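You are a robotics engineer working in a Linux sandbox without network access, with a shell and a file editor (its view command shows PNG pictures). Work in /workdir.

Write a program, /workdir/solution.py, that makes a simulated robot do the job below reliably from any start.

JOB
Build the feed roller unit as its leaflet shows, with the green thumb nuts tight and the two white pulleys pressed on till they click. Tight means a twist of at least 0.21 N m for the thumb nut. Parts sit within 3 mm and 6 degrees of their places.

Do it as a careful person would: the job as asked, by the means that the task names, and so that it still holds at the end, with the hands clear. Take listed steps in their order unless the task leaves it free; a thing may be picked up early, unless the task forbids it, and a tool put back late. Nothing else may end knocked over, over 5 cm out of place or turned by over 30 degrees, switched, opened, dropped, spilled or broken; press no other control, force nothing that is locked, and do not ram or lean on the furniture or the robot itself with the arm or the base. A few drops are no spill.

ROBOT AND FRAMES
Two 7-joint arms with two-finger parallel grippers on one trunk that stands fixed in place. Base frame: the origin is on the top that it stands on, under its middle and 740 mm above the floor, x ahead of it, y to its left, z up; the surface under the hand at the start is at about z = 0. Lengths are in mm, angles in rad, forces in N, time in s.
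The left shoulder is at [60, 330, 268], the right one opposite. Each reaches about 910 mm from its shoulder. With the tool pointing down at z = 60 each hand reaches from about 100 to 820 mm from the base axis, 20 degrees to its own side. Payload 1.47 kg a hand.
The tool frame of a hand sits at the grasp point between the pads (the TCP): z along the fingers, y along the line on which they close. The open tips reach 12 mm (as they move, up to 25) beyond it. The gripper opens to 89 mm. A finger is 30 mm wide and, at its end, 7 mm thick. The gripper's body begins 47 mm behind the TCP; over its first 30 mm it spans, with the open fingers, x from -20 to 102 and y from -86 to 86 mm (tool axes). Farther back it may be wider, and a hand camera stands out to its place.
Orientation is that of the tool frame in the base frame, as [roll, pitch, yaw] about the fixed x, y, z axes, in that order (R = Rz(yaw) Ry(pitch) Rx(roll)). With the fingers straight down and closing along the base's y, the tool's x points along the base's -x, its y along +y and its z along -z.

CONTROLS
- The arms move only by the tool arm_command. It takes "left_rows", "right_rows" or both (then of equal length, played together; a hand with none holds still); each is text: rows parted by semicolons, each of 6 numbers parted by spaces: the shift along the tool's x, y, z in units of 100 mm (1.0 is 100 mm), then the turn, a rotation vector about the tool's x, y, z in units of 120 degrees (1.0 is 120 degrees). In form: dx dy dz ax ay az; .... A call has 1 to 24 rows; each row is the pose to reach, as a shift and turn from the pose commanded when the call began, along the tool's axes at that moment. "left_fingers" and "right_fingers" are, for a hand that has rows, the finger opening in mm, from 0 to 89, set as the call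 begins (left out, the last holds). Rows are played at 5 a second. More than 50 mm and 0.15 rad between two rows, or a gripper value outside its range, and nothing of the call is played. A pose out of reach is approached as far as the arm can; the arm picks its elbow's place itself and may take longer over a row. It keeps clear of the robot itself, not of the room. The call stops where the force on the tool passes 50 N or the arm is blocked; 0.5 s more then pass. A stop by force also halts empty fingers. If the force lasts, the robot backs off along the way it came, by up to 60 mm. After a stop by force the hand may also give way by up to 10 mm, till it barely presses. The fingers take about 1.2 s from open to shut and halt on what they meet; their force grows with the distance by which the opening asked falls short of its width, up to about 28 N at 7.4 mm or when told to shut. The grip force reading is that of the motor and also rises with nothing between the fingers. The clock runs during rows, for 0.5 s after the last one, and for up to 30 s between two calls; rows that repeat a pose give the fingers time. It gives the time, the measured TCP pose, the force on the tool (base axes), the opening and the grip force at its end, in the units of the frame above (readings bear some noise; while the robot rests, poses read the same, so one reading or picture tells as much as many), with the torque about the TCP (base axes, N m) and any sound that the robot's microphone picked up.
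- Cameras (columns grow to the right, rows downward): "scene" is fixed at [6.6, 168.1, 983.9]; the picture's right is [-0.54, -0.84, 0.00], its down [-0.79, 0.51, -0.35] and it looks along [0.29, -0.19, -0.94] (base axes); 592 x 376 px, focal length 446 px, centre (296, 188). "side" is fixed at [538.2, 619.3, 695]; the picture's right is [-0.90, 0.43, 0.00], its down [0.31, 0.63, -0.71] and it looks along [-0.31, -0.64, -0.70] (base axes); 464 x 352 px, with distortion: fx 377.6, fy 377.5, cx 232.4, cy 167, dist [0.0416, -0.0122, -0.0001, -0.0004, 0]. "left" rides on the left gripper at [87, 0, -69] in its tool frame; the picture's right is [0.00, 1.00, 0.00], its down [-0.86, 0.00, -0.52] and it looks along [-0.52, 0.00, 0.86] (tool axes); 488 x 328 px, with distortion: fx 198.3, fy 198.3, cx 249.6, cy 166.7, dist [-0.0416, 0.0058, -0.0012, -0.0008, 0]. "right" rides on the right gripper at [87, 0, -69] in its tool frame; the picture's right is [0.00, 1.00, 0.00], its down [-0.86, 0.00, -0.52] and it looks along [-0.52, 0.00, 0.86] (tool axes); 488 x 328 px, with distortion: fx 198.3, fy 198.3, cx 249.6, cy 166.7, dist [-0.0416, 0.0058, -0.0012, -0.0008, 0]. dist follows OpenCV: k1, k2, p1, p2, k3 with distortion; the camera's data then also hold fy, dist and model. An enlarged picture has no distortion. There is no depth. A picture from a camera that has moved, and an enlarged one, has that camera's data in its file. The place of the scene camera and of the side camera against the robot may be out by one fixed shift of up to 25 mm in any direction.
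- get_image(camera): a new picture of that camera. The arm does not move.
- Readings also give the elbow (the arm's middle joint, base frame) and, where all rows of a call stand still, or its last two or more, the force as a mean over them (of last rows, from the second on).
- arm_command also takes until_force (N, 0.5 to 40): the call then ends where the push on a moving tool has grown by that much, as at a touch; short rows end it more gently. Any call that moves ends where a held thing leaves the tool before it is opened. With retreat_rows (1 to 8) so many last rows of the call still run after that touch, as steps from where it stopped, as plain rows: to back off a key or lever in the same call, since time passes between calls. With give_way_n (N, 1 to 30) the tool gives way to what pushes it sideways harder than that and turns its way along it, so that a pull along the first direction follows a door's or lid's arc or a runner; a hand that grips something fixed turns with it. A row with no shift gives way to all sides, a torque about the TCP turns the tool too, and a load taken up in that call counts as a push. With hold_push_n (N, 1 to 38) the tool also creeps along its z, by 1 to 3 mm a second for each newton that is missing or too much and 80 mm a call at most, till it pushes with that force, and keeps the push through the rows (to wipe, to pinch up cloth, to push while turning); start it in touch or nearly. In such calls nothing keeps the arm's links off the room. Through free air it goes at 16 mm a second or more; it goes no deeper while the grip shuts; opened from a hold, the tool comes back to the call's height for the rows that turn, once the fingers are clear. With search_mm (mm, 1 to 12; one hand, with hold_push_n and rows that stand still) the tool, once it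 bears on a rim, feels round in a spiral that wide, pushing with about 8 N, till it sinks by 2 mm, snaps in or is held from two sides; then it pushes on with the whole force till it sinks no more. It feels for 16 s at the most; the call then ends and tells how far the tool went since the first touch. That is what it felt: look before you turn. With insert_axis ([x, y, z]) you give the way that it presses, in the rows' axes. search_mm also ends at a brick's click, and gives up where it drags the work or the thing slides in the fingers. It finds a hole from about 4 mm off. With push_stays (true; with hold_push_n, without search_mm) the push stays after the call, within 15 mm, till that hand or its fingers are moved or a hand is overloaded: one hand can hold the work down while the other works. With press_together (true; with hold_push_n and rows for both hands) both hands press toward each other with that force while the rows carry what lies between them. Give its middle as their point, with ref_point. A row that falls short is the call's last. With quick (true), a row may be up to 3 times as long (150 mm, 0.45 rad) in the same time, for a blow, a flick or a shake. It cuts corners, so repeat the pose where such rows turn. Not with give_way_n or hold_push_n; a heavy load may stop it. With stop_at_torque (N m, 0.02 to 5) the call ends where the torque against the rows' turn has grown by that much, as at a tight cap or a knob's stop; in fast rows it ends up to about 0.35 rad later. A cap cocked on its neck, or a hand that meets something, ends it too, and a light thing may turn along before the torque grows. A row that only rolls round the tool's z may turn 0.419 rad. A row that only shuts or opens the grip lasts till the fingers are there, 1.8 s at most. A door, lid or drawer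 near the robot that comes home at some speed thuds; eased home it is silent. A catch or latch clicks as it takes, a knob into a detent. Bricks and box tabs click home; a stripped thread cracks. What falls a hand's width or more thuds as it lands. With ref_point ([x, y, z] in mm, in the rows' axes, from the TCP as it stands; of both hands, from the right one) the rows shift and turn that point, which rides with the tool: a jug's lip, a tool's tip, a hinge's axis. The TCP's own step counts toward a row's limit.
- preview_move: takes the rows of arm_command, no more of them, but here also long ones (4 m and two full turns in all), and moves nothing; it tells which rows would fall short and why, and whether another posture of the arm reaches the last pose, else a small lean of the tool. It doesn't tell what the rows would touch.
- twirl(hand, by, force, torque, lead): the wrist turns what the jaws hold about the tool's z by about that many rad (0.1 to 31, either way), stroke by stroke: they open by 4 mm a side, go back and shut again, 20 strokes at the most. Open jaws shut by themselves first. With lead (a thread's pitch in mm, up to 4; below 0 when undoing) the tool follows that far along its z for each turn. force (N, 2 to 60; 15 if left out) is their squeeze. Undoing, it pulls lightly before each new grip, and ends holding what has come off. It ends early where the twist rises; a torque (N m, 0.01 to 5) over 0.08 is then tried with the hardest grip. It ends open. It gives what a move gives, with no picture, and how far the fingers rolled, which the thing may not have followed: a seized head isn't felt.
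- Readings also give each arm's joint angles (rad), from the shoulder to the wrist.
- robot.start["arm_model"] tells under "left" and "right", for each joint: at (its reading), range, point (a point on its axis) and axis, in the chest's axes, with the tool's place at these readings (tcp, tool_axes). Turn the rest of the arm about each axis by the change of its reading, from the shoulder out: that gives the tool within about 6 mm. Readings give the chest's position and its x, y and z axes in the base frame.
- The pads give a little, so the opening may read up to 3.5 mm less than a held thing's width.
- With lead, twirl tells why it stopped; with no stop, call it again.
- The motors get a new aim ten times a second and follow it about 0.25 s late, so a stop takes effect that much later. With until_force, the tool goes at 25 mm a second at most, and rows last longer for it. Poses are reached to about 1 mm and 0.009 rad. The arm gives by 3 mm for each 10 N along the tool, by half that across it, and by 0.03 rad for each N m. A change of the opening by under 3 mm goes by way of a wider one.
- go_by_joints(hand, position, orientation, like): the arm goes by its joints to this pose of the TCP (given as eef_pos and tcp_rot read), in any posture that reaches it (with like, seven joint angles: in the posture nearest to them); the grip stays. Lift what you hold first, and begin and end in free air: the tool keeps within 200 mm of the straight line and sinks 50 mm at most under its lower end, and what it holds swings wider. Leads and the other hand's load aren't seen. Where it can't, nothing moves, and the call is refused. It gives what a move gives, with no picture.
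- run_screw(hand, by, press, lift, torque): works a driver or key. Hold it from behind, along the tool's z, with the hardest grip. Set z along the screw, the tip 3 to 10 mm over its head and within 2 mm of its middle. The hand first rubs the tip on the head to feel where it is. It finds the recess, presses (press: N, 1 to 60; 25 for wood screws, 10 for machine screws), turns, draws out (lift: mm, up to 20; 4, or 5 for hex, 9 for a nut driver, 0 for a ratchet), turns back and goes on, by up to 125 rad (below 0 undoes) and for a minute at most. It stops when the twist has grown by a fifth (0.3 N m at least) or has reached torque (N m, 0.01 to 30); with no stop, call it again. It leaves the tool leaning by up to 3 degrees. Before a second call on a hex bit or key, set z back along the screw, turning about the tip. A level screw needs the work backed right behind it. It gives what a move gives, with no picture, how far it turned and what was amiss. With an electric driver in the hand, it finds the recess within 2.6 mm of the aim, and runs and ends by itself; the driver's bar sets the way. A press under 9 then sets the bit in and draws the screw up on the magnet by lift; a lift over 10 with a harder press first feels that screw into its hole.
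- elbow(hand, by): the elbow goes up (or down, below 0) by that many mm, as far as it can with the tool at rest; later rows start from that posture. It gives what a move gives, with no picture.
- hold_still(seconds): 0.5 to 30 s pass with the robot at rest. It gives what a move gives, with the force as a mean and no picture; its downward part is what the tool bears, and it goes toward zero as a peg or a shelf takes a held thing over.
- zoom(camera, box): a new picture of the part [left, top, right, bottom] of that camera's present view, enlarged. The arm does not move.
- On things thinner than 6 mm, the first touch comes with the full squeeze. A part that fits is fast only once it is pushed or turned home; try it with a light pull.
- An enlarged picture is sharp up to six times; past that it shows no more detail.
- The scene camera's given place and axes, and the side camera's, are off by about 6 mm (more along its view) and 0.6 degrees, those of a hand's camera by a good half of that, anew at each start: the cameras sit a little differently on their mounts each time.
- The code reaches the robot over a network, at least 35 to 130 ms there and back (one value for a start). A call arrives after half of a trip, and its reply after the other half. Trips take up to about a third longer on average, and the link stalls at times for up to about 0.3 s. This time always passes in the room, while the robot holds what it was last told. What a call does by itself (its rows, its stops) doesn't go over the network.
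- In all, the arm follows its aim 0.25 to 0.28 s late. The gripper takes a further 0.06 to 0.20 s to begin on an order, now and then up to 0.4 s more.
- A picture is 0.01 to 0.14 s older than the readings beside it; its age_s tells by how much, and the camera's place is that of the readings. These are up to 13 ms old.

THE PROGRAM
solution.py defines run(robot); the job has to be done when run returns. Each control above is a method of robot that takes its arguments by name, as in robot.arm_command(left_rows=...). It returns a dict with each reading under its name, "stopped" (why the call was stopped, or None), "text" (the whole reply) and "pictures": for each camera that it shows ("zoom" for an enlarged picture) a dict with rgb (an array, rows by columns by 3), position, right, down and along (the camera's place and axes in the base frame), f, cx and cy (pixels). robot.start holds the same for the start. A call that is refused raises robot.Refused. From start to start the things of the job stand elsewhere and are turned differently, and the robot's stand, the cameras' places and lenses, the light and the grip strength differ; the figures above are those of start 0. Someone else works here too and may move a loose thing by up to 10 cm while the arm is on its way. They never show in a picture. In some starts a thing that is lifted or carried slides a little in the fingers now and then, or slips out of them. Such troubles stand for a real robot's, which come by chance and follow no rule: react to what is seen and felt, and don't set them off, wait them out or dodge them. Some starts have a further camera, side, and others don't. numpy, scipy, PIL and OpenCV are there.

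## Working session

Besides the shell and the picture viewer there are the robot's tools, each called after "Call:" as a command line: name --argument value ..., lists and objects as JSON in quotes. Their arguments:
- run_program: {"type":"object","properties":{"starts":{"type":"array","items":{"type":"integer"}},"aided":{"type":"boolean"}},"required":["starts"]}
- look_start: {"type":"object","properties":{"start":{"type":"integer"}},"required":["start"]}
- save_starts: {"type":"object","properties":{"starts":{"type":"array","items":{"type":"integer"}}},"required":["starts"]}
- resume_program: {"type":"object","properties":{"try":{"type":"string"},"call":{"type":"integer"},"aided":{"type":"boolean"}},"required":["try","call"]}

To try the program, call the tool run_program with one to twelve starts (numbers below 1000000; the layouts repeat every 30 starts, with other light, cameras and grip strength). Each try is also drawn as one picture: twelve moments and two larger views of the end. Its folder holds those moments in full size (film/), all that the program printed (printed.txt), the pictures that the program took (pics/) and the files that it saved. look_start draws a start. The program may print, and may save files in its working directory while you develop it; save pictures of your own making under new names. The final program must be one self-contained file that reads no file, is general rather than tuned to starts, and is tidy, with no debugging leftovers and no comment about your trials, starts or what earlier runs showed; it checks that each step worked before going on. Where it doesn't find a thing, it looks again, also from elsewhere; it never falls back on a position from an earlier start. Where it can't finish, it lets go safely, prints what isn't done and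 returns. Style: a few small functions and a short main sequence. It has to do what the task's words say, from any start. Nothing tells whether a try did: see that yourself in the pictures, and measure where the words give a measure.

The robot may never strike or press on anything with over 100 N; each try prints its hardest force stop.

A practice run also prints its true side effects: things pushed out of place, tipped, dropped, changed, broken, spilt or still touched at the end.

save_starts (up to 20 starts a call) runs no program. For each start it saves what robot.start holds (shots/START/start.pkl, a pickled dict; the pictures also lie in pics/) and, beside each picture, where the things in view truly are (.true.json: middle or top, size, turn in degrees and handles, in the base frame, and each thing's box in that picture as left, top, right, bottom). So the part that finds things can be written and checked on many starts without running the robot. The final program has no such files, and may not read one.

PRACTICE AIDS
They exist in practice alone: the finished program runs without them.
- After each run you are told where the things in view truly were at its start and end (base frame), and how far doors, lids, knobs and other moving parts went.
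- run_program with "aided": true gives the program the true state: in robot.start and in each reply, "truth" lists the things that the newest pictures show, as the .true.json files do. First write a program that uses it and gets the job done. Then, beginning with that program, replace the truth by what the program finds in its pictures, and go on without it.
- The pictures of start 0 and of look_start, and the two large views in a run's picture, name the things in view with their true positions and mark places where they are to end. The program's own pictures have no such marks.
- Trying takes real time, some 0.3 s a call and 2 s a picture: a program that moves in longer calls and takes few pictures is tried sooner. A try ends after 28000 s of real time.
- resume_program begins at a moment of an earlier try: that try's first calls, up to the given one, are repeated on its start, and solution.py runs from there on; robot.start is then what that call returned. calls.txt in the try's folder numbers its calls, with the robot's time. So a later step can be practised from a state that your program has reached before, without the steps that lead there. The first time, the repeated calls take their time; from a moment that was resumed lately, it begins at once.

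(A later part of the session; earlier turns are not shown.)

```bash
cd /workdir; cat src/50*
```

```text
# ------------------------------------------------------------------- bench

SURVEY = [(400, 850), (130, 760), (400, 600), (60, 520), (400, 350), (190, 330), (400, 110), (110, 130)]
PARKING = [(110.0, 810.0, 400.0), (130.0, 680.0, 400.0), (350.0, 600.0, 420.0)]
KIT_REACH, SEARCH_REACH, BENCH_BACK = 385, 530, -75
TALL_THINGS = Block((300, 0), (300, 1000), 200)


def without(fits, fit):
    return [other for other in fits if other is not fit]


def size_of(shape):
    """How much of the scene a close picture of the part should take in."""
    return 130 if shape is TOP else max(60, shape.length)


def seat_on(base, step, x):
    """Where a part belongs on a base plate with that pose."""
    return Pose(base.carry(np.array([x, 0, BASE.length / 2 + step.middle])), base.R)


def entry(step):
    """How far over its seat a part first engages."""
    return step.mouth - step.middle + step.shape.length / 2


def leeway(step):
    """How far over its seat a part may be let go and still get home."""
    return 0 if step.shape in FAST else entry(step) - 7


def on_unit(views, base, step, x):
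    """The fit of a part at its seat, or anywhere over it if that is clearly better; a shaft may lean."""
    shape, foot, fits = step.shape, Pose(base.carry(X * x), base.R), []
    poses = [foot @ Pose(0 * X, spin(lean)) @ foot.inverse() @ seat_on(base, step, x)
             for lean in grid(*[spread(0.031 * (x in ON_SHAFTS), 0.015)] * 2, [0])]
    for heights, give, doubt in ((spread(1.5, 0.7), 0.5, 0), (np.arange(2.8, entry(step) + 12, 0.7), 2, 0.06)):
        for rough in scan(views, shape, poses, grid(spread(0.9, 0.8), spread(0.9, 0.8), heights))[:4]:
            _, pose, score = refine(views, shape, rough.pose, (1, 1, give, 0.01, 0.01, 0.005))
            likeness = max(view.likeness(shape, pose) for view in views) if shape in SHADES else 1
            fits.append(Fit(shape, pose, score * (0.8 + 0.2 * likeness) - doubt))
    return best(fits)


class Bench:
    """The arms, what is known to stand around them, and safe ways of moving and looking."""

    def __init__(self, robot):
        self.arms, self.active = [Arm(robot, "left"), Arm(robot, "right")], None
        self.base, self.tiles, self.fixtures = None, [], [TALL_THINGS]
        self.loose, self.done, self.hints, self.refuted = [], [], [], []

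    def fitted(self):
        return [Fit(step.shape, seat_on(self.base, step, x), 1.0) for step, x in self.done]

    def things(self, but=None):
        """All that stands on the bench, as blocks."""
        blocks = [fit.shape.block(fit.pose) for fit in without(self.loose + self.fitted() + self.hints, but)]
        if self.base is not None:
            blocks += [Block(self.base.carry(X * x), (0, 0), STUD_TOP, radius=4) for x in ON_STUDS]
            blocks.append(BASE.block(self.base))
        return self.fixtures + blocks

    def blocks(self, but=None):
        return self.things(but) + BOUNDS + COLUMNS

    def safe_height(self, arm, target):
        """The height of the TCP at which the hand and its load clear everything on the way."""
        ends = [more_upright(pose, 0.4).p - arm.shoulder for pose in (arm.aim, target)]
        way = [arm.shoulder * LEVEL + radius * heading(azimuth) for radius, azimuth in
               np.linspace(*[(np.hypot(*end[:2]), bearing(end)) for end in ends], 12)]
        way += [arm.aim.p * LEVEL, target.p * LEVEL]
        points = np.vstack([arm.hull(60) @ more_upright(pose, lean).R.T for pose in (arm.aim, target) for lean in (0, 2)])
        points = np.vstack([points @ spin(Z * k * np.pi / 5) for k in range(10)]) + np.array(way)[:, None]
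        height = 100 - points[..., 2].min()
        for beside, over in (block.offsets(points) for block in self.things()):
            height = max(height, 50 - over[beside < 45].min(initial=np.inf))
        return height

    def perches(self, arm, pose, height):
        """Poses at that height with a straight, free way to the pose: first the one right over it."""
        top, options = pose.moved(Z * max(height - pose.p[2], 0)), []
        yield top
        for reach, k in product((60, 130) if height > pose.p[2] + 10 else (), range(8)):
            perch = top.moved(reach * heading(k * np.pi / 4))
            way = placed(arm.hull(15), [pose.moved((perch.p - pose.p) * share) for share in (1, 0.8, 0.6, 0.4, 0.2)])
            room = min(apart(perch.p, place) for place in (*SHOULDERS, 0 * X))
            near = crowding(way, self.things() + BOUNDS) + np.minimum(crowding(way, COLUMNS), 10)
            options.append((near.mean() + reach / 100 + 400 / room, perch))
        yield from (perch for _, perch in easiest(arm, options)[:5])

    def rise(self, arm, height):
        return arm.aim.p[2] > height - 5 or any(map(arm.move, self.perches(arm, arm.aim, height)))

    def travel(self, arm, target):
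        """Rises, swings over and comes down to the target; tells whether the arm got there."""
        if self.active not in (None, arm):
            self.park(self.active)
        self.active = arm
        height = self.safe_height(arm, target)
        return (self.rise(arm, height) and any(map(arm.swing, self.perches(arm, target, height)))
                and (height <= target.p[2] or arm.move(target, 20)))

    def park(self, arm):
        """Takes the arm out to its own side."""
        self.rise(arm, 330)
        places = (np.array([x, y * arm.sign, z]) for x, y, z in PARKING)
        if not any(arm.swing(Pose(place, pointing_down(1.4 * arm.sign))) for place in places):
            raise Trouble(f"the {arm.side} arm cannot get out of the way")
        self.active = None

    def ready_arms(self):
        return [arm for arm in self.arms if arm.base is not None]

    def handiest(self, place):
        """The arm that looks best at that place."""
        def cost(arm):
            away = apart(place, arm.shoulder)
            return max(300 - away, 0, 3 * (away - 520)) + away / 10 - 60 * (arm is self.active)

        return min(self.ready_arms(), key=cost)

    def clear_sights(self, arm, eye, point):
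        options = arm.sights(eye, point)
        if not options:
            return []
        near = crowding(placed(arm.hull(20), [pose for _, pose in options]), self.blocks())
        return [option for option, cost in zip(options, near) if cost < 0.5]

    def observe(self, arm, point, offset, size):
        """A picture of the point from about that offset, or from the nearest place that the arm can take."""
        for k in range(6):
            eye = point + offset + Z * 15 * k
            out = (eye - arm.shoulder) * LEVEL
            eye += unit(out) * np.clip(450 - np.linalg.norm(out), -45 * k, 45 * k)
            for _, pose in sorted(self.clear_sights(arm, eye, point), key=lambda option: option[0])[:2]:
                if self.travel(arm, pose):
                    return [arm.look(point, size)]
        return []

    def overlook(self, arm, place, offset=0.0):
        """A survey picture of the bench round that place."""
        out = (place - arm.shoulder) * LEVEL
        away = np.linalg.norm(out)
        return self.observe(arm, place, offset + Z * 500 + unit(out) * (np.clip(away, 330, 560) - away), 380)

    def calibrate(self, arm):
        """Views the base plate in as many different ways as the arm allows, and fits the camera to them."""
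        middle = self.base.p
        eyes = [middle + Z * 280 + 140 * heading(k * np.pi / 4) for k in range(8)] + [middle + Z * 290]
        poses = [pose for eye in eyes for _, pose in self.clear_sights(arm, eye, middle) if arm.strain(pose) < 1.5]
        if len(poses) < 20:
            return
        traits = np.array([np.r_[pose.R[:, 0], 2 * pose.axis, 3 * unit((pose @ arm.mount).inverse().carry(middle))]
                           for pose in poses])
        novelty, chosen = np.linalg.norm(traits - traits.mean(0), axis=1), []
        for _ in range(9):
            chosen.append(poses[novelty.argmax()])
            likeness = np.linalg.norm(traits - traits[novelty.argmax()], axis=1)
            novelty = np.minimum(novelty + 9 * (len(chosen) == 1), likeness)
        chosen.sort(key=lambda pose: arm.posture(pose)[6])
        views = [arm.look(middle, 190) for pose in chosen if self.travel(arm, pose)]
        if len(views) > 5:
            error, fit = calibrate(views, self.base)
            if fit.score > 0.45:
                arm.error, arm.base, self.base = error, fit.pose, fit.pose

    def survey_spots(self):
        return [(arm, np.array([x, y * arm.sign, 0.0])) for arm in self.arms for x, y in SURVEY]

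    def survey(self, offset):
        """Maps the bench, calibrates the cameras and takes stock of the parts."""
        tiles = {}
        for arm in self.arms:
            tiles[arm] = sum((self.overlook(arm, spot, offset) for owner, spot in self.survey_spots() if owner is arm), [])
            arm.grey = bench_colour(tiles[arm])
            for view in tiles[arm]:
                view.grey = arm.grey
        views = self.tiles = sum(tiles.values(), [])
        self.base = best(plates(views, BASE)).pose
        if self.base is None:
            raise Trouble("the base plate is not to be seen")
        boards = leaflets(views)
        self.fixtures = boards + [Block(self.base.p + 60 * X, (130, 330), 142)]
        for arm in self.arms[::-1]:
            self.calibrate(arm)
            for view in tiles[arm]:
                view.correct(arm.error)
        if not self.ready_arms():
            raise Trouble("the base plate cannot be measured")
        pads = [pad.pose for pad in plates(views, PAD, self.base.p)[:2]]
        racks = [rack.pose for rack in plates(views, RACK, self.base.p) if rack.score > 0.55]
        self.fixtures = [*boards, *map(PAD.block, pads), *map(RACK.block, racks),
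                         *(Block(rack.p, (31, 31), 55, bearing(rack.R[:, 0])) for rack in racks)]
        self.follow(self.corner_hints(pads))
        hints = distinct([hint for view in views for hint in self.hints_in(view)])
        self.follow([hint for hint in hints if abs(hint.pose.p[1] - self.base.p[1]) < KIT_REACH] + self.plate_hints(views))

    def take_stock(self):
        """Surveys the bench, from other places too if need be."""
        for offset in (0 * X, 110 * Y, -110 * X):
            try:
                for arm in self.arms:
                    self.park(arm)
                self.survey(offset)
                return self.search(None)
            except Trouble as trouble:
                print(trouble)
        raise Stuck("the bench could not be surveyed")

    def track(self, arm, views):
        """Follows the base plate, should these views show that it has shifted; gives how far."""
        for reach, turns in ((20, spread(0.2, 0.02)), (110, spread(0.8, 0.02))):
            poses = [Pose(arm.base.p, spin(Z * turn) @ arm.base.R) for turn in turns]
            rough = scan(views, BASE, poses, grid(spread(reach, 0.8), spread(reach, 0.8), [0.0]))[0].pose
            fit = refine(views, BASE, rough, (2, 2, 0, 0, 0, 0.02))
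            shift = apart(fit.pose.carry(BASE.corners), arm.base.carry(BASE.corners)).max()
            if fit.score > 0.35:
                change = fit.pose @ arm.base.inverse()
                for each in self.ready_arms() if shift > 1.0 else ():
                    self.base = each.base = change @ each.base
                return shift
        return 0.0

    def inspect(self, arm, step, x, enough):
        """Measures the base plate anew; gives the part's fit on or over its seat, if it scores enough."""
        wide, close = [], []
        for along in (0, 70, -50):
            seat = seat_on(arm.base, step, x)
            for side in (1, -1):
                offset = seat.R @ (along * np.sign(x or side), side * 110, 290 - seat.p[2] / 2)
                for view in self.observe(arm, seat.p, offset, size_of(step.shape) + 25):
                    close.append(view)
                    wide.append(arm.look(arm.base.p, 200))
            if len(close) > 1 and self.track(arm, wide) > 12:
                wide, close = [], []
            if len(close) > 1:
                fit = on_unit(close, arm.base, step, x)
                if fit.score > enough:
                    return fit
        return None

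    # ------------------------------------------------------- keeping stock

    def corner_hints(self, pads):
        """The long parts stand in corners of the pads, the shafts on the side of the base plate."""
        hints = []
        for pad, x, y in product(pads, (-90, 90), (-56, 56)):
            corner = pad.carry(np.array([x, y, PAD.length / 2]))
            shape = SHAFT if abs(corner[1] - self.base.p[1]) < abs(pad.p[1] - self.base.p[1]) else PILLAR
            hints.append(Fit(shape, Pose(corner + Z * shape.length / 2, np.eye(3)), corner[0] / 1000))
        return hints

    def missing(self):
        return KIT - Counter(fit.shape for fit in self.loose + self.fitted())

    def hints_in(self, view):
        """What a survey picture shows of the missing turned parts."""
        shapes = [shape for shape in self.missing() if shape is not TOP]
        solids = [block for block in self.blocks() if block.radius or block.slope or block.top > 30]
        hints = sightings(view, shapes, solids) + rods(view, [shape for shape in shapes if shape.long], solids)
        return [hint for hint in hints if hint.score > 0.15 and hint.pose.p[0] > BENCH_BACK
                and abs(hint.pose.p[1] - self.base.p[1]) < SEARCH_REACH]

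    def plate_hints(self, views):
        return plates(views, TOP, self.base.p) if views and TOP in self.missing() else []

    def known(self, fit):
        """Whether that place has been accounted for."""
        others = self.loose + self.fitted() + [other for other in self.refuted if other.shape is fit.shape]
        return any(apart(fit.pose.p, other.pose.p) < 9 for other in others if sprawls(other) == sprawls(fit))

    def follow(self, hints):
        """Looks closely at the likeliest hints till nothing is missing or none is left."""
        hints = sorted(hints, key=lambda hint: -hint.score)
        while True:
            hints = [hint for hint in hints if not self.known(hint)]
            self.hints = [hint for shape, count in self.missing().items()
                          for hint in [hint for hint in hints if hint.shape is shape][:count]]
            if not self.hints:
                return
            here = self.active.aim.p if self.active else self.base.p
            hint = min(self.hints, key=lambda hint: (self.handiest(hint.pose.p) is not self.active, apart(hint.pose.p, here)))
            part = self.examine(hint)
            if part and not self.known(part):
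                self.loose.append(part)
                if part.shape is SHAFT and tilt_of(part.pose.axis) < 0.1:
                    self.fixtures.append(Block(part.pose.p, (0, 0), 25, radius=12))
            else:
                self.refuted.append(hint)
            hints = without(hints, hint)

    def examine(self, hint):
        """The missing part that close views show at a hint, if any."""
        place, views = hint.pose.p, []
        arm = self.handiest(place)
        out = unit((place - arm.shoulder) * LEVEL)
        shapes = [shape for shape in self.missing() if shape is not TOP and shape.long == hint.shape.long]
        size = 170 if hint.shape is TOP else max(80, hint.shape.length * (0.9 + 0.3 * np.hypot(*hint.pose.axis[:2])))
        for way, enough in ((np.cross(Z, out), 0.62), (out, 0.5)):
            for side in (1, -1):
                views += self.observe(arm, place, Z * (265 - place[2] / 2) + 75 * side * way, size)
            if len(views) < 2:
                continue
            if hint.shape is TOP:
                part = best(identify_plate(views, TOP, hint.pose))
            else:
                part = best(fit for shape in shapes for toppled in {False, way is out}
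                            for fit in identify(views, shape, hint.pose, toppled))
            if part.score > enough - 0.06 * (part.shape is not None and part.shape.long and sprawls(part)):
                return part
        return None

    def search(self, last_seen):
        """Looks for missing parts: where one was last seen, at what has changed since the survey, then from other sides."""
        self.refuted = []
        self.follow([last_seen] if last_seen else [])
        place = (last_seen.pose if last_seen else self.base).p
        spots = sorted(self.survey_spots(), key=lambda spot: apart(spot[1], place))
        for offset, spared in ((0, 0), (110, KIT_REACH), (-110, KIT_REACH)):
            faint, views, self.refuted = [], [], []
            for arm, spot in spots:
                if self.missing() and apart(spot, self.base.p) < 700:
                    for view in self.overlook(arm, spot, offset * Y):
                        views.append(view)
                        self.follow(self.plate_hints(views))
                        view.forget(self.tiles, Block(self.base.p * Y, (700, spared), 0))
                        faint = distinct(faint + self.hints_in(view))
                        self.follow([hint for hint in faint if hint.score > 0.3])
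            self.follow(faint[:12])
```

```bash
cd /workdir; cat src/30* src/35*
```

```text
# ------------------------------------------------------------------ vision

def edge_tensor(image):
    """The colour gradient's products xx, xy and yy at each pixel."""
    image = cv2.GaussianBlur(image, (0, 0), 0.7)
    gx, gy = (cv2.Sobel(image, cv2.CV_32F, *order) / 8 for order in ((1, 0), (0, 1)))
    return np.dstack([(gx * gx).sum(2), (gx * gy).sum(2), (gy * gy).sum(2)])


def ridges(tensor):
    """A vector at each pixel: about 1 long on any clear edge, at twice the angle of its normal."""
    xx, xy, yy = np.moveaxis(tensor, 2, 0)
    return np.dstack([xx - yy, 2 * xy]) / (cv2.dilate(xx + yy, np.ones((3, 3))) + 0.05)[..., None]


def camera_pose(picture):
    return Pose(np.array(picture["position"]), np.array([picture[name] for name in ("right", "down", "along")]).T)


class View:
    """An enlarged picture with its camera's place and the edges that it shows."""

    def __init__(self, picture, distance, error, grey):
        self.rgb, self.f, self.grey = picture["rgb"], picture["f"], grey
        self.centre = np.array([picture["cx"], picture["cy"]]) - 0.5
        self.told = camera_pose(picture)
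        self.correct(error)
        image = np.sqrt(self.rgb.astype(np.float32))
        self.tensor = edge_tensor(image)
        self.scale = min(1.0, distance / self.f / 0.7)
        self.field = ridges(edge_tensor(cv2.resize(image, None, fx=self.scale, fy=self.scale,
                                                   interpolation=cv2.INTER_AREA)))
        self.news = np.zeros(self.rgb.shape[:2], np.float32)

    def correct(self, error):
        self.eye, self.axes = self.told @ Pose(error[:3], spin(error[3:]))

    def project(self, points):
        local = (points - self.eye) @ self.axes
        return self.centre + self.f * local[..., :2] / local[..., 2:]

    def on_plane(self, pixels, height):
        pixels = np.asarray(pixels, float)
        rays = np.insert((pixels - self.centre) / self.f, 2, 1.0, axis=-1) @ self.axes.T
        return self.eye + rays * (height - self.eye[2]) / rays[..., 2:]

    def shows(self, points, margin=2):
        pixels = self.project(points)
        return ((pixels > margin) & (pixels < np.array(self.rgb.shape[1::-1]) - 1 - margin)).all(-1)

    def sample(self, image, points):
        pixels = self.project(points).astype(np.float32)
        return cv2.remap(image, pixels[..., 0], pixels[..., 1], cv2.INTER_CUBIC)

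    def trace(self, shape, pose):
        """A shape's visible edge points, the way across each in space, and its normal in the picture."""
        points, tangents = shape.outline(pose.R.T @ (self.eye - pose.p))
        points, tangents = pose.carry(points), tangents @ pose.R.T
        along = unit(self.project(points + 0.1 * tangents) - self.project(points))
        return points, unit(np.cross(points - self.eye, tangents)), along[:, 1] - 1j * along[:, 0]

    def forget(self, earlier, spared):
        """Blanks the edges that earlier views show too, other than in the spared area, and notes where others crowd."""
        points = self.on_plane(grid(*map(np.arange, self.rgb.shape[:2]))[:, ::-1], 10.0).reshape(self.rgb.shape)
        before = np.zeros(self.rgb.shape[:2], np.float32)
        for view in sorted(earlier, key=lambda view: -apart(view.eye, self.eye)):
            before = np.where(view.shows(points), view.sample(view.tensor[..., ::2].sum(2), points), before)
        new = cv2.dilate(before, np.ones((7, 7))) < 0.2 * self.tensor[..., ::2].sum(2)
        self.news = cv2.GaussianBlur(np.float32(new & (self.tensor[..., ::2].sum(2) > 0.08)), (0, 0), 6)
        self.field *= cv2.resize(np.float32(new | (spared.offsets(points)[0] <= 0)), self.field.shape[1::-1])[..., None]

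    def agreement(self, shape, pose, shifts):
        """For each shift of the shape, how much of its outline lies on edges (0 to 1)."""
        points, _, normal = self.trace(shape, pose)
        pixels = ((self.project(points) + 0.5) * self.scale).astype(int)
        steps = np.rint((self.project(pose.p + shifts) - self.project(pose.p)) * self.scale).astype(int)
        inner, outer = pixels - pixels.min(0), steps - steps.min(0)
        size = inner.max(0) + outer.max(0) + 1
        if size.max() > 1500:
            return np.zeros(len(shifts))
        template = np.zeros((inner[:, 1].max() + 1, inner[:, 0].max() + 1, 2), np.float32)
        np.add.at(template, (inner[:, 1], inner[:, 0]), np.c_[(normal ** 2).real, (normal ** 2).imag] / len(points))
        window = cv2.warpAffine(self.field, np.c_[np.eye(2), -pixels.min(0) - steps.min(0)], size.tolist(),
                                flags=cv2.INTER_NEAREST)
        return cv2.matchTemplate(window, template, cv2.TM_CCORR)[outer[:, 1], outer[:, 0]]

    def nearest_edges(self, shape, pose, reach):
        """Outline points, the way across each, how far along it the picture's edge lies, and a weight."""
        points, across, normal = self.trace(shape, pose)
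        offsets = np.linspace(-reach, reach, 25)
        tensor = self.sample(self.tensor, points[:, None] + offsets[:, None] * across[:, None])
        weights = np.c_[normal.real ** 2, 2 * normal.real * normal.imag, normal.imag ** 2]
        strength = np.sqrt(np.einsum("pok,pk->po", tensor, weights).clip(0))
        peaks = np.zeros_like(strength)
        peaks[:, 1:-1] = strength[:, 1:-1] * (strength[:, 1:-1] >= np.maximum(strength[:, :-2], strength[:, 2:]))
        best = (np.sqrt(peaks) * np.exp(-(offsets / reach) ** 2)).argmax(1)
        weight = np.minimum(peaks[np.arange(len(points)), best] / 0.25, 1) * self.shows(points)
        return points, across, offsets[best], weight

    def colour(self, points):
        """The colour at a grid of points, balanced so that the bench is grey and glare white."""
        return np.clip(self.sample(self.rgb, points) / self.grey, 0, 255 / self.grey.max())

    def tint(self, points):
        red, green, blue = np.moveaxis(np.log(self.colour(points) + 4), -1, 0)
        return np.stack([red - green, green - blue, (red + green + blue) / 3], -1)

    def likeness(self, shape, pose):
        """How well the colours at that pose suit the part (0 to 1)."""
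        if isinstance(shape, Plate):
            face = grid(spread(shape.size[0] / 2, 9), spread(shape.size[1] / 2, 9), [shape.length / 2])
            return min(1.0, 2 * suits(self.tint(pose.carry(face)[None]), shape).mean())
        tint = self.tint(pose.carry(shape.skin)[None])[0]
        around = np.median(self.tint(circle(shape.radius + 9, pose.p, 24)[None, :, :3])[0, :, 2])
        low, high = SHADES.get(shape, (-9, 9))
        return min(1.0, 2 * np.mean(suits(tint, shape) & (low < tint[:, 2] - around) & (tint[:, 2] - around < high)))


def suits(tint, shape):
    low, high = TINTS[shape]
    return ((tint[..., :2] > low) & (tint[..., :2] < high)).all(-1)


def bench_colour(views):
    """The prevailing colour in a camera's pictures."""
    pixels = np.vstack([view.rgb[::8, ::8].reshape(-1, 3) for view in views]) + 4.0
    return np.median(pixels / pixels[:, 1:2], axis=0)


Fit = namedtuple("Fit", "shape pose score")


def scan(views, shape, poses, shifts):
    """Each pose at its best shift, the best first."""
    fits = []
    for pose in poses:
        scores = np.mean([view.agreement(shape, pose, shifts) for view in views], axis=0)
        fits.append(Fit(shape, pose.moved(shifts[scores.argmax()]), scores.max()))
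    return sorted(fits, key=lambda fit: -fit.score)


def refine(views, shape, pose, give, axes=np.eye(3), reaches=(2.0, 1.5, 1.0, 0.8, 0.6, 0.6)):
    """Draws the outline onto the edges; give is how far it may shift along and turn about the axes."""
    freedom, total = np.kron(np.eye(2), axes) * give, np.zeros(6)
    for reach in reaches:
        found = [view.nearest_edges(shape, pose, reach) for view in views]
        points, across, offset, weight = (np.concatenate(column) for column in zip(*found))
        slope, step = np.c_[across, np.cross(points - pose.p, across)] @ freedom, np.zeros(6)
        for _ in range(4):
            weighted = slope.T * weight / (1 + ((offset - slope @ step) / (0.35 * reach)) ** 2)
            step = np.linalg.solve(weighted @ slope + np.eye(6), weighted @ offset - total)
        total, twist = total + step, freedom @ step
        pose = Pose(pose.p + twist[:3], spin(twist[3:]) @ pose.R)
    return Fit(shape, pose, np.mean(weight * np.exp(-((offset - slope @ step) / 0.35) ** 2)))


def resting(shape, place, support, tilts, turns):
    """Poses of a part on a support at that height, at each tilt and so many azimuths."""
    poses = []
    for tilt in tilts:
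        half = shape.reversible and tilt == 90
        for k in range(1 if tilt % 180 == 0 else turns // 2 if half else turns):
            R = leaning(2 * np.pi * k / turns, tilt * DEG)
            poses.append(Pose(np.array([place[0], place[1], support + shape.depth(R)]), R))
    return poses


def calibrate(views, base):
    """The camera's error on its mount and the base plate's fit, from several views of the plate."""
    sightings = []
    for view in views:
        rough = scan([view], BASE, [base], grid(spread(14, 1.0), spread(14, 1.0), [0.0]))[0].pose
        seen = refine([view], BASE, rough, (5, 5, 5, 0.02, 0.02, 0.05), reaches=(3, 3, 2, 1.5, 1, 1)).pose
        points, across, offset, weight = view.nearest_edges(BASE, seen, 0.8)
        pixels = view.project(points + offset[:, None] * across)
        sightings.append((seen.inverse().carry(points), pixels, unit(view.project(points + across) - pixels), weight))

    def placed(x):
        return Pose(base.p + x[6:9], spin(Z * x[9]) @ base.R)

    def misfit(x):
        gaps = [x[:6] / (30, 30, 30, 0.1, 0.1, 0.1)]
        for view, (points, pixels, normal, weight) in zip(views, sightings):
            view.correct(x[:6])
            gaps.append(((view.project(placed(x).carry(points)) - pixels) * normal).sum(1) * weight)
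        return np.concatenate(gaps)

    x = np.zeros(10)
    for scale in (3.0, 0.5):
        x = least_squares(misfit, x, loss="cauchy", f_scale=scale, x_scale="jac").x
    for view in views:
        view.correct(x[:6])
    return x[:6], refine(views, BASE, placed(x), np.zeros(6), reaches=(0.8,))

# ------------------------------------------------------------ finding things

def ground_map(height):
    """The bench as a grid of points 2 mm apart at that height; x runs down the rows."""
    x, y = np.meshgrid(np.arange(-150, 760, 2.0), np.arange(-1000, 1100, 2.0), indexing="ij")
    return np.dstack([x, y, np.full_like(x, height)])


def peaks(image, floor, size):
    """The pixels (column, row) that pass the floor and top their surroundings."""
    tops = (image > floor) & (image == cv2.dilate(image, np.ones((size, size))))
    return cv2.connectedComponentsWithStats(cv2.dilate(tops.astype(np.uint8), np.ones((5, 5))))[3][1:]


def overhead(views, height):
    """The survey pictures pieced together, as if seen from far above."""
    points = ground_map(height)
    rgb, least = np.zeros(points.shape, np.float32), np.full(points.shape[:2], 0.99)
    for view in views:
        offside = np.abs(2 * view.project(points) / view.rgb.shape[1::-1] - 1).max(-1)
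        rgb[offside < least] = view.colour(points)[offside < least]
        least = np.minimum(least, offside)
    picture = dict(rgb=rgb, f=5e4, cx=0.5, cy=0.5, position=points[0, 0] + 1e5 * Z, right=Y, down=X, along=-Z)
    return View(picture, 1e5, np.zeros(6), np.ones(3))


def plates(views, shape, near=None):
    """Where plates of that outline and colour lie, the likeliest first."""
    view, points, (length, width, _) = overhead(views, shape.length), ground_map(shape.length), shape.size
    coloured = suits(view.tint(points), shape) & (near is None or apart(points, near) < 450)
    share = cv2.GaussianBlur(coloured.astype(np.float32), (0, 0), width / 6)
    shifts, fits = grid(spread(length / 3, 2), spread(length / 3, 2), [0]), []
    for place in view.on_plane(peaks(share, 0.3, 41), shape.length):
        poses = [Pose(place * (1, 1, 0.5), spin(Z * yaw)) for yaw in np.arange(0, np.pi, 7 / length)]
        for _, pose, score in scan([view], shape, poses, shifts)[:3]:
            fits.append(Fit(shape, pose, score * view.likeness(shape, pose)))
    return [fit for fit in distinct(fits, 140) if fit.score > 0.3]


def leaflets(views):
    """The sloping leaflets as blocks, each told by the long white margin at its foot."""
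    points = ground_map(0.0)
    found = np.zeros(points.shape[:2], np.uint8)
    for view in views:
        tint = view.tint(points).astype(np.float32)
        light = cv2.blur(tint[..., 2], (5, 1))
        white = view.shows(points) & (np.abs(tint[..., :2]) < 0.18).all(-1)
        found |= white & np.roll(white, 3, 0) & (light > np.roll(light, 3, 0) + 0.22)
    found = cv2.morphologyEx(found, cv2.MORPH_OPEN, np.ones((1, 15)))
    found = cv2.morphologyEx(found, cv2.MORPH_CLOSE, np.ones((3, 25)))
    blocks = []
    _, _, boxes, middles = cv2.connectedComponentsWithStats(found)
    for (column, _, width, _, _), (_, row) in zip(boxes[1:], middles[1:]):
        foot = points[int(row), column + width // 2] - 4 * X
        if foot[0] > 300 and width > 150 and all(block.gap(foot) > 0 for block in blocks):
            blocks.append(Block(foot + 95 * X, (95, width + 2), 0.0, slope=SLOPE))
    return blocks


def salience(view):
    """How much each pixel stands out from nearly all that lies a small part's size away."""
    image = np.sqrt(cv2.medianBlur(view.rgb, 11).astype(np.float32))
    around = [cv2.warpAffine(image, np.c_[np.eye(2), shift], image.shape[1::-1], borderMode=cv2.BORDER_REPLICATE)
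              for shift in circle(24 * view.f / view.eye[2], 0, 16)[:, :2]]
    return cv2.GaussianBlur(np.sort(np.linalg.norm(around - image, axis=-1), axis=0)[2], (0, 0), 6)


def in_the_open(view, pixel, solids):
    """Whether the view shows the bench, and none of the solids, at that pixel."""
    ray = view.on_plane(pixel, np.arange(6.0, 260, 4)[:, None])
    return all(block.gap(ray).min() > 2 for block in solids)


def sightings(view, shapes, solids):
    """The standing parts and the short lying ones that a survey picture seems to show."""
    striking, fits = np.maximum(salience(view), 10 * view.news), []
    for pixel, shape in product([pixel for pixel in peaks(striking, 1.0, 15) if in_the_open(view, pixel, solids)], shapes):
        strength, news = (cv2.getRectSubPix(image, (1, 1), pixel).item() for image in (striking, view.news))
        kinds = [((0,) if shape.reversible or shape.long else (0, 180), 13), ((90,), 5)]
        for tilts, reach in kinds[:2 - shape.long]:
            shifts = grid(spread(reach, 0.8), spread(reach, 0.8), [0.0])
            if suits(view.tint(view.on_plane(pixel, 10.0) + shifts[None]), shape).mean() > 0.1:
                poses = [pose.moved(view.on_plane(pixel, spot[2]) - spot)
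                         for pose in resting(shape, (0, 0), PAD.length / 2, tilts, 24)
                         for spot in pose.carry(Z * spread(shape.length / 2, 22)[:, None])]
                _, pose, score = scan([view], shape, poses, shifts)[0]
                fits.append(Fit(shape, pose, (score + news / 3) * min(1, strength / 2.5) * view.likeness(shape, pose)))
    return fits


def rods(view, shapes, solids):
    """The long parts that seem to lie along the straight edges in a survey picture."""
    edges = np.uint8((np.linalg.norm(view.field, axis=2) > 0.6) & (view.tensor[..., ::2].sum(2) > 0.25))
    lines, fits = cv2.HoughLinesP(edges, 1, DEG, 35, minLineLength=40, maxLineGap=8), []
    for ends in () if lines is None else lines.reshape(-1, 2, 2):
        if in_the_open(view, ends.mean(0), solids):
            start, end = view.on_plane(ends, 12.0)
            for shape in shapes:
                poses = [Pose((start + end) / 2, leaning(bearing(end - start) + turn + flip, 90 * DEG))
                         for turn in spread(0.07, 0.02) for flip in (0, np.pi)]
                shifts = grid([0.0], spread(10, 1.0), spread(50, 1.0)) @ poses[0].R.T
                fits.append(scan([view], shape, poses, shifts)[0])
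    return fits


def polish(views, shape, pose, give):
    """The fit at a nearly right pose, which may turn by about give; it scores by outline, colour and likelihood."""
    for _ in range(2):
        _, pose, score = refine(views, shape, pose, (2, 2, 2, give, give, give))
    sunk = max(0, shape.depth(pose.R) - pose.p[2] - 3)
    likeness = max(view.likeness(shape, pose) for view in views)
    return Fit(shape, pose, score * (0.8 + 0.2 * likeness) - give / 5 - sunk / 20)


def settle(views, shape, pose, give):
    """The fit nearest to a rough pose."""
    for reach in (4, 1.6):
        pose = scan(views, shape, [pose], grid(*[spread(reach, reach / 4)] * 3))[0].pose
    return polish(views, shape, pose, give)


def identify_rod(views, shape, hint):
    """Fits of a long part that lies or leans along a hint. Its gleams look like edges, so it is nudged about."""
    shifts = grid(spread(40, 1.0), spread(12, 0.6), np.arange(-2, 18, 1.3)) @ spin(Z * bearing(hint.axis)).T
    fits = []
    for tilts in ((90,), (68, 74, 80, 85, 95, 100, 106, 112)):
        poses = [Pose(hint.p * LEVEL + Z * shape.depth(R), R) for turn, tilt in product(spread(0.12, 0.025), tilts)
                 for R in [leaning(bearing(hint.axis) + turn, tilt * DEG)]]
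        fits += [polish(views, shape, fit.pose, 0.12) for fit in scan(views, shape, poses, shifts)[:11]]
    slides = [Pose(Z * along, end) for along, end in product(spread(27, 3), [np.eye(3), FLIP][:2 - shape.reversible])]
    nudges = [Pose(shift, spin(Y * turn)) for shift, turn in product(grid((-3, 0, 3), spread(3, 1.5), [0]), (-0.05, 0, 0.05))]
    for changes in (slides, nudges) * 2:
        start = best(fits).pose
        fits += [polish(views, shape, start @ change, 0.12) for change in changes]
    return fits


def identify(views, shape, hint, toppled):
    """Fits of the part to close views of a hint: standing on either end, or else toppled."""
    shifts, give = grid(spread(16, 0.8), spread(16, 0.8), spread(4, 1.3)), 0.12 if toppled else 0.01
    if not toppled:
        ends, reach = (0,) if shape.reversible else (0, 180), 32 if shape.long else 16
        shifts = grid(spread(reach, 0.8), spread(reach, 0.8), spread(4, 1.3))
        kinds = [[pose for support in (1, 9, 17) for pose in resting(shape, hint.p, support, ends, 1)]]
    elif shape.long:
        return identify_rod(views, shape, hint) if abs(hint.axis[2]) < 0.5 else []
    elif max(suits(view.tint(hint.p + shifts[None, ::7]), shape).mean() for view in views) > 0.05:
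        slants = (15, 30, 45, 65) + (() if shape.reversible else (115, 150, 165))
        kinds = [[pose for support in (1, 9, 17) for pose in resting(shape, hint.p, support, tilts, turns)]
                 for tilts, turns in (((90,), 60), (slants, 24))]
    else:
        kinds = []
    return [settle(views, shape, fit.pose, give) for poses in kinds for fit in scan(views, shape, poses, shifts)[:12]]


def identify_plate(views, shape, hint):
    shifts = grid(spread(16, 0.8), spread(16, 0.8), np.arange(-1, 12, 1.5))
    poses = [Pose(hint.p, spin(Z * turn) @ hint.R) for turn in spread(0.1, 0.015)]
    return [settle(views, shape, fit.pose, 0.05) for fit in scan(views, shape, poses, shifts)[:5]]


def in_fingers(view, shape, pose, tool):
    """The fit of a held part as it was gripped, or slid and turned between the pads if that is clearly better."""
    axes, pivot, sight = tool.R, Pose(tool.carry(Z * 20), tool.R), unit(pose.p - view.eye)
    still = best(refine([view], shape, pose.moved(axes @ shift), (2, 0.5, 0, 0.003, 0.02, 0.003), axes)
                 for shift in grid(spread(3, 1.5), spread(3, 0.5), [0]))
    poses = [pivot @ Pose(shift, spin(Y * turn)) @ pivot.inverse() @ pose for turn in spread(0.28, 0.035)
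             for shift in grid(spread(6, 3), [(still.pose.p - pose.p) @ axes[:, 1]], spread(6, 3))]
    fits = [still]
    for rough in scan([view], shape, poses, grid(spread(1.5, 0.5), spread(0.5, 0.5), [0]) @ axes.T)[:40]:
        _, slid, score = refine([view], shape, rough.pose, (2, 0.5, 2, 0.003, 0.04, 0.003), axes)
        doubt = (1.2 + 0.45 * abs((slid.p - still.pose.p) @ sight)) / max(shape.length, 16)
        fits.append(Fit(shape, slid, score - 0.04 - doubt - np.linalg.norm(slid.axis - pose.axis) / 10))
    return best(fits)


def best(fits):
    return max(fits, key=lambda fit: fit.score, default=Fit(None, None, 0.0))


def sprawls(fit):
    """Whether this is a part that covers a long stretch of the bench."""
    return fit.shape is TOP or fit.shape.long and abs(fit.pose.axis[2]) < 0.5


def distinct(fits, distance=15.0):
    """The best fit at each place, the best first."""
    kept = []
    for fit in sorted(fits, key=lambda fit: -fit.score):
        if all(apart(fit.pose.p, other.pose.p) > distance or sprawls(fit) != sprawls(other) for other in kept):
            kept.append(fit)
    return kept
```

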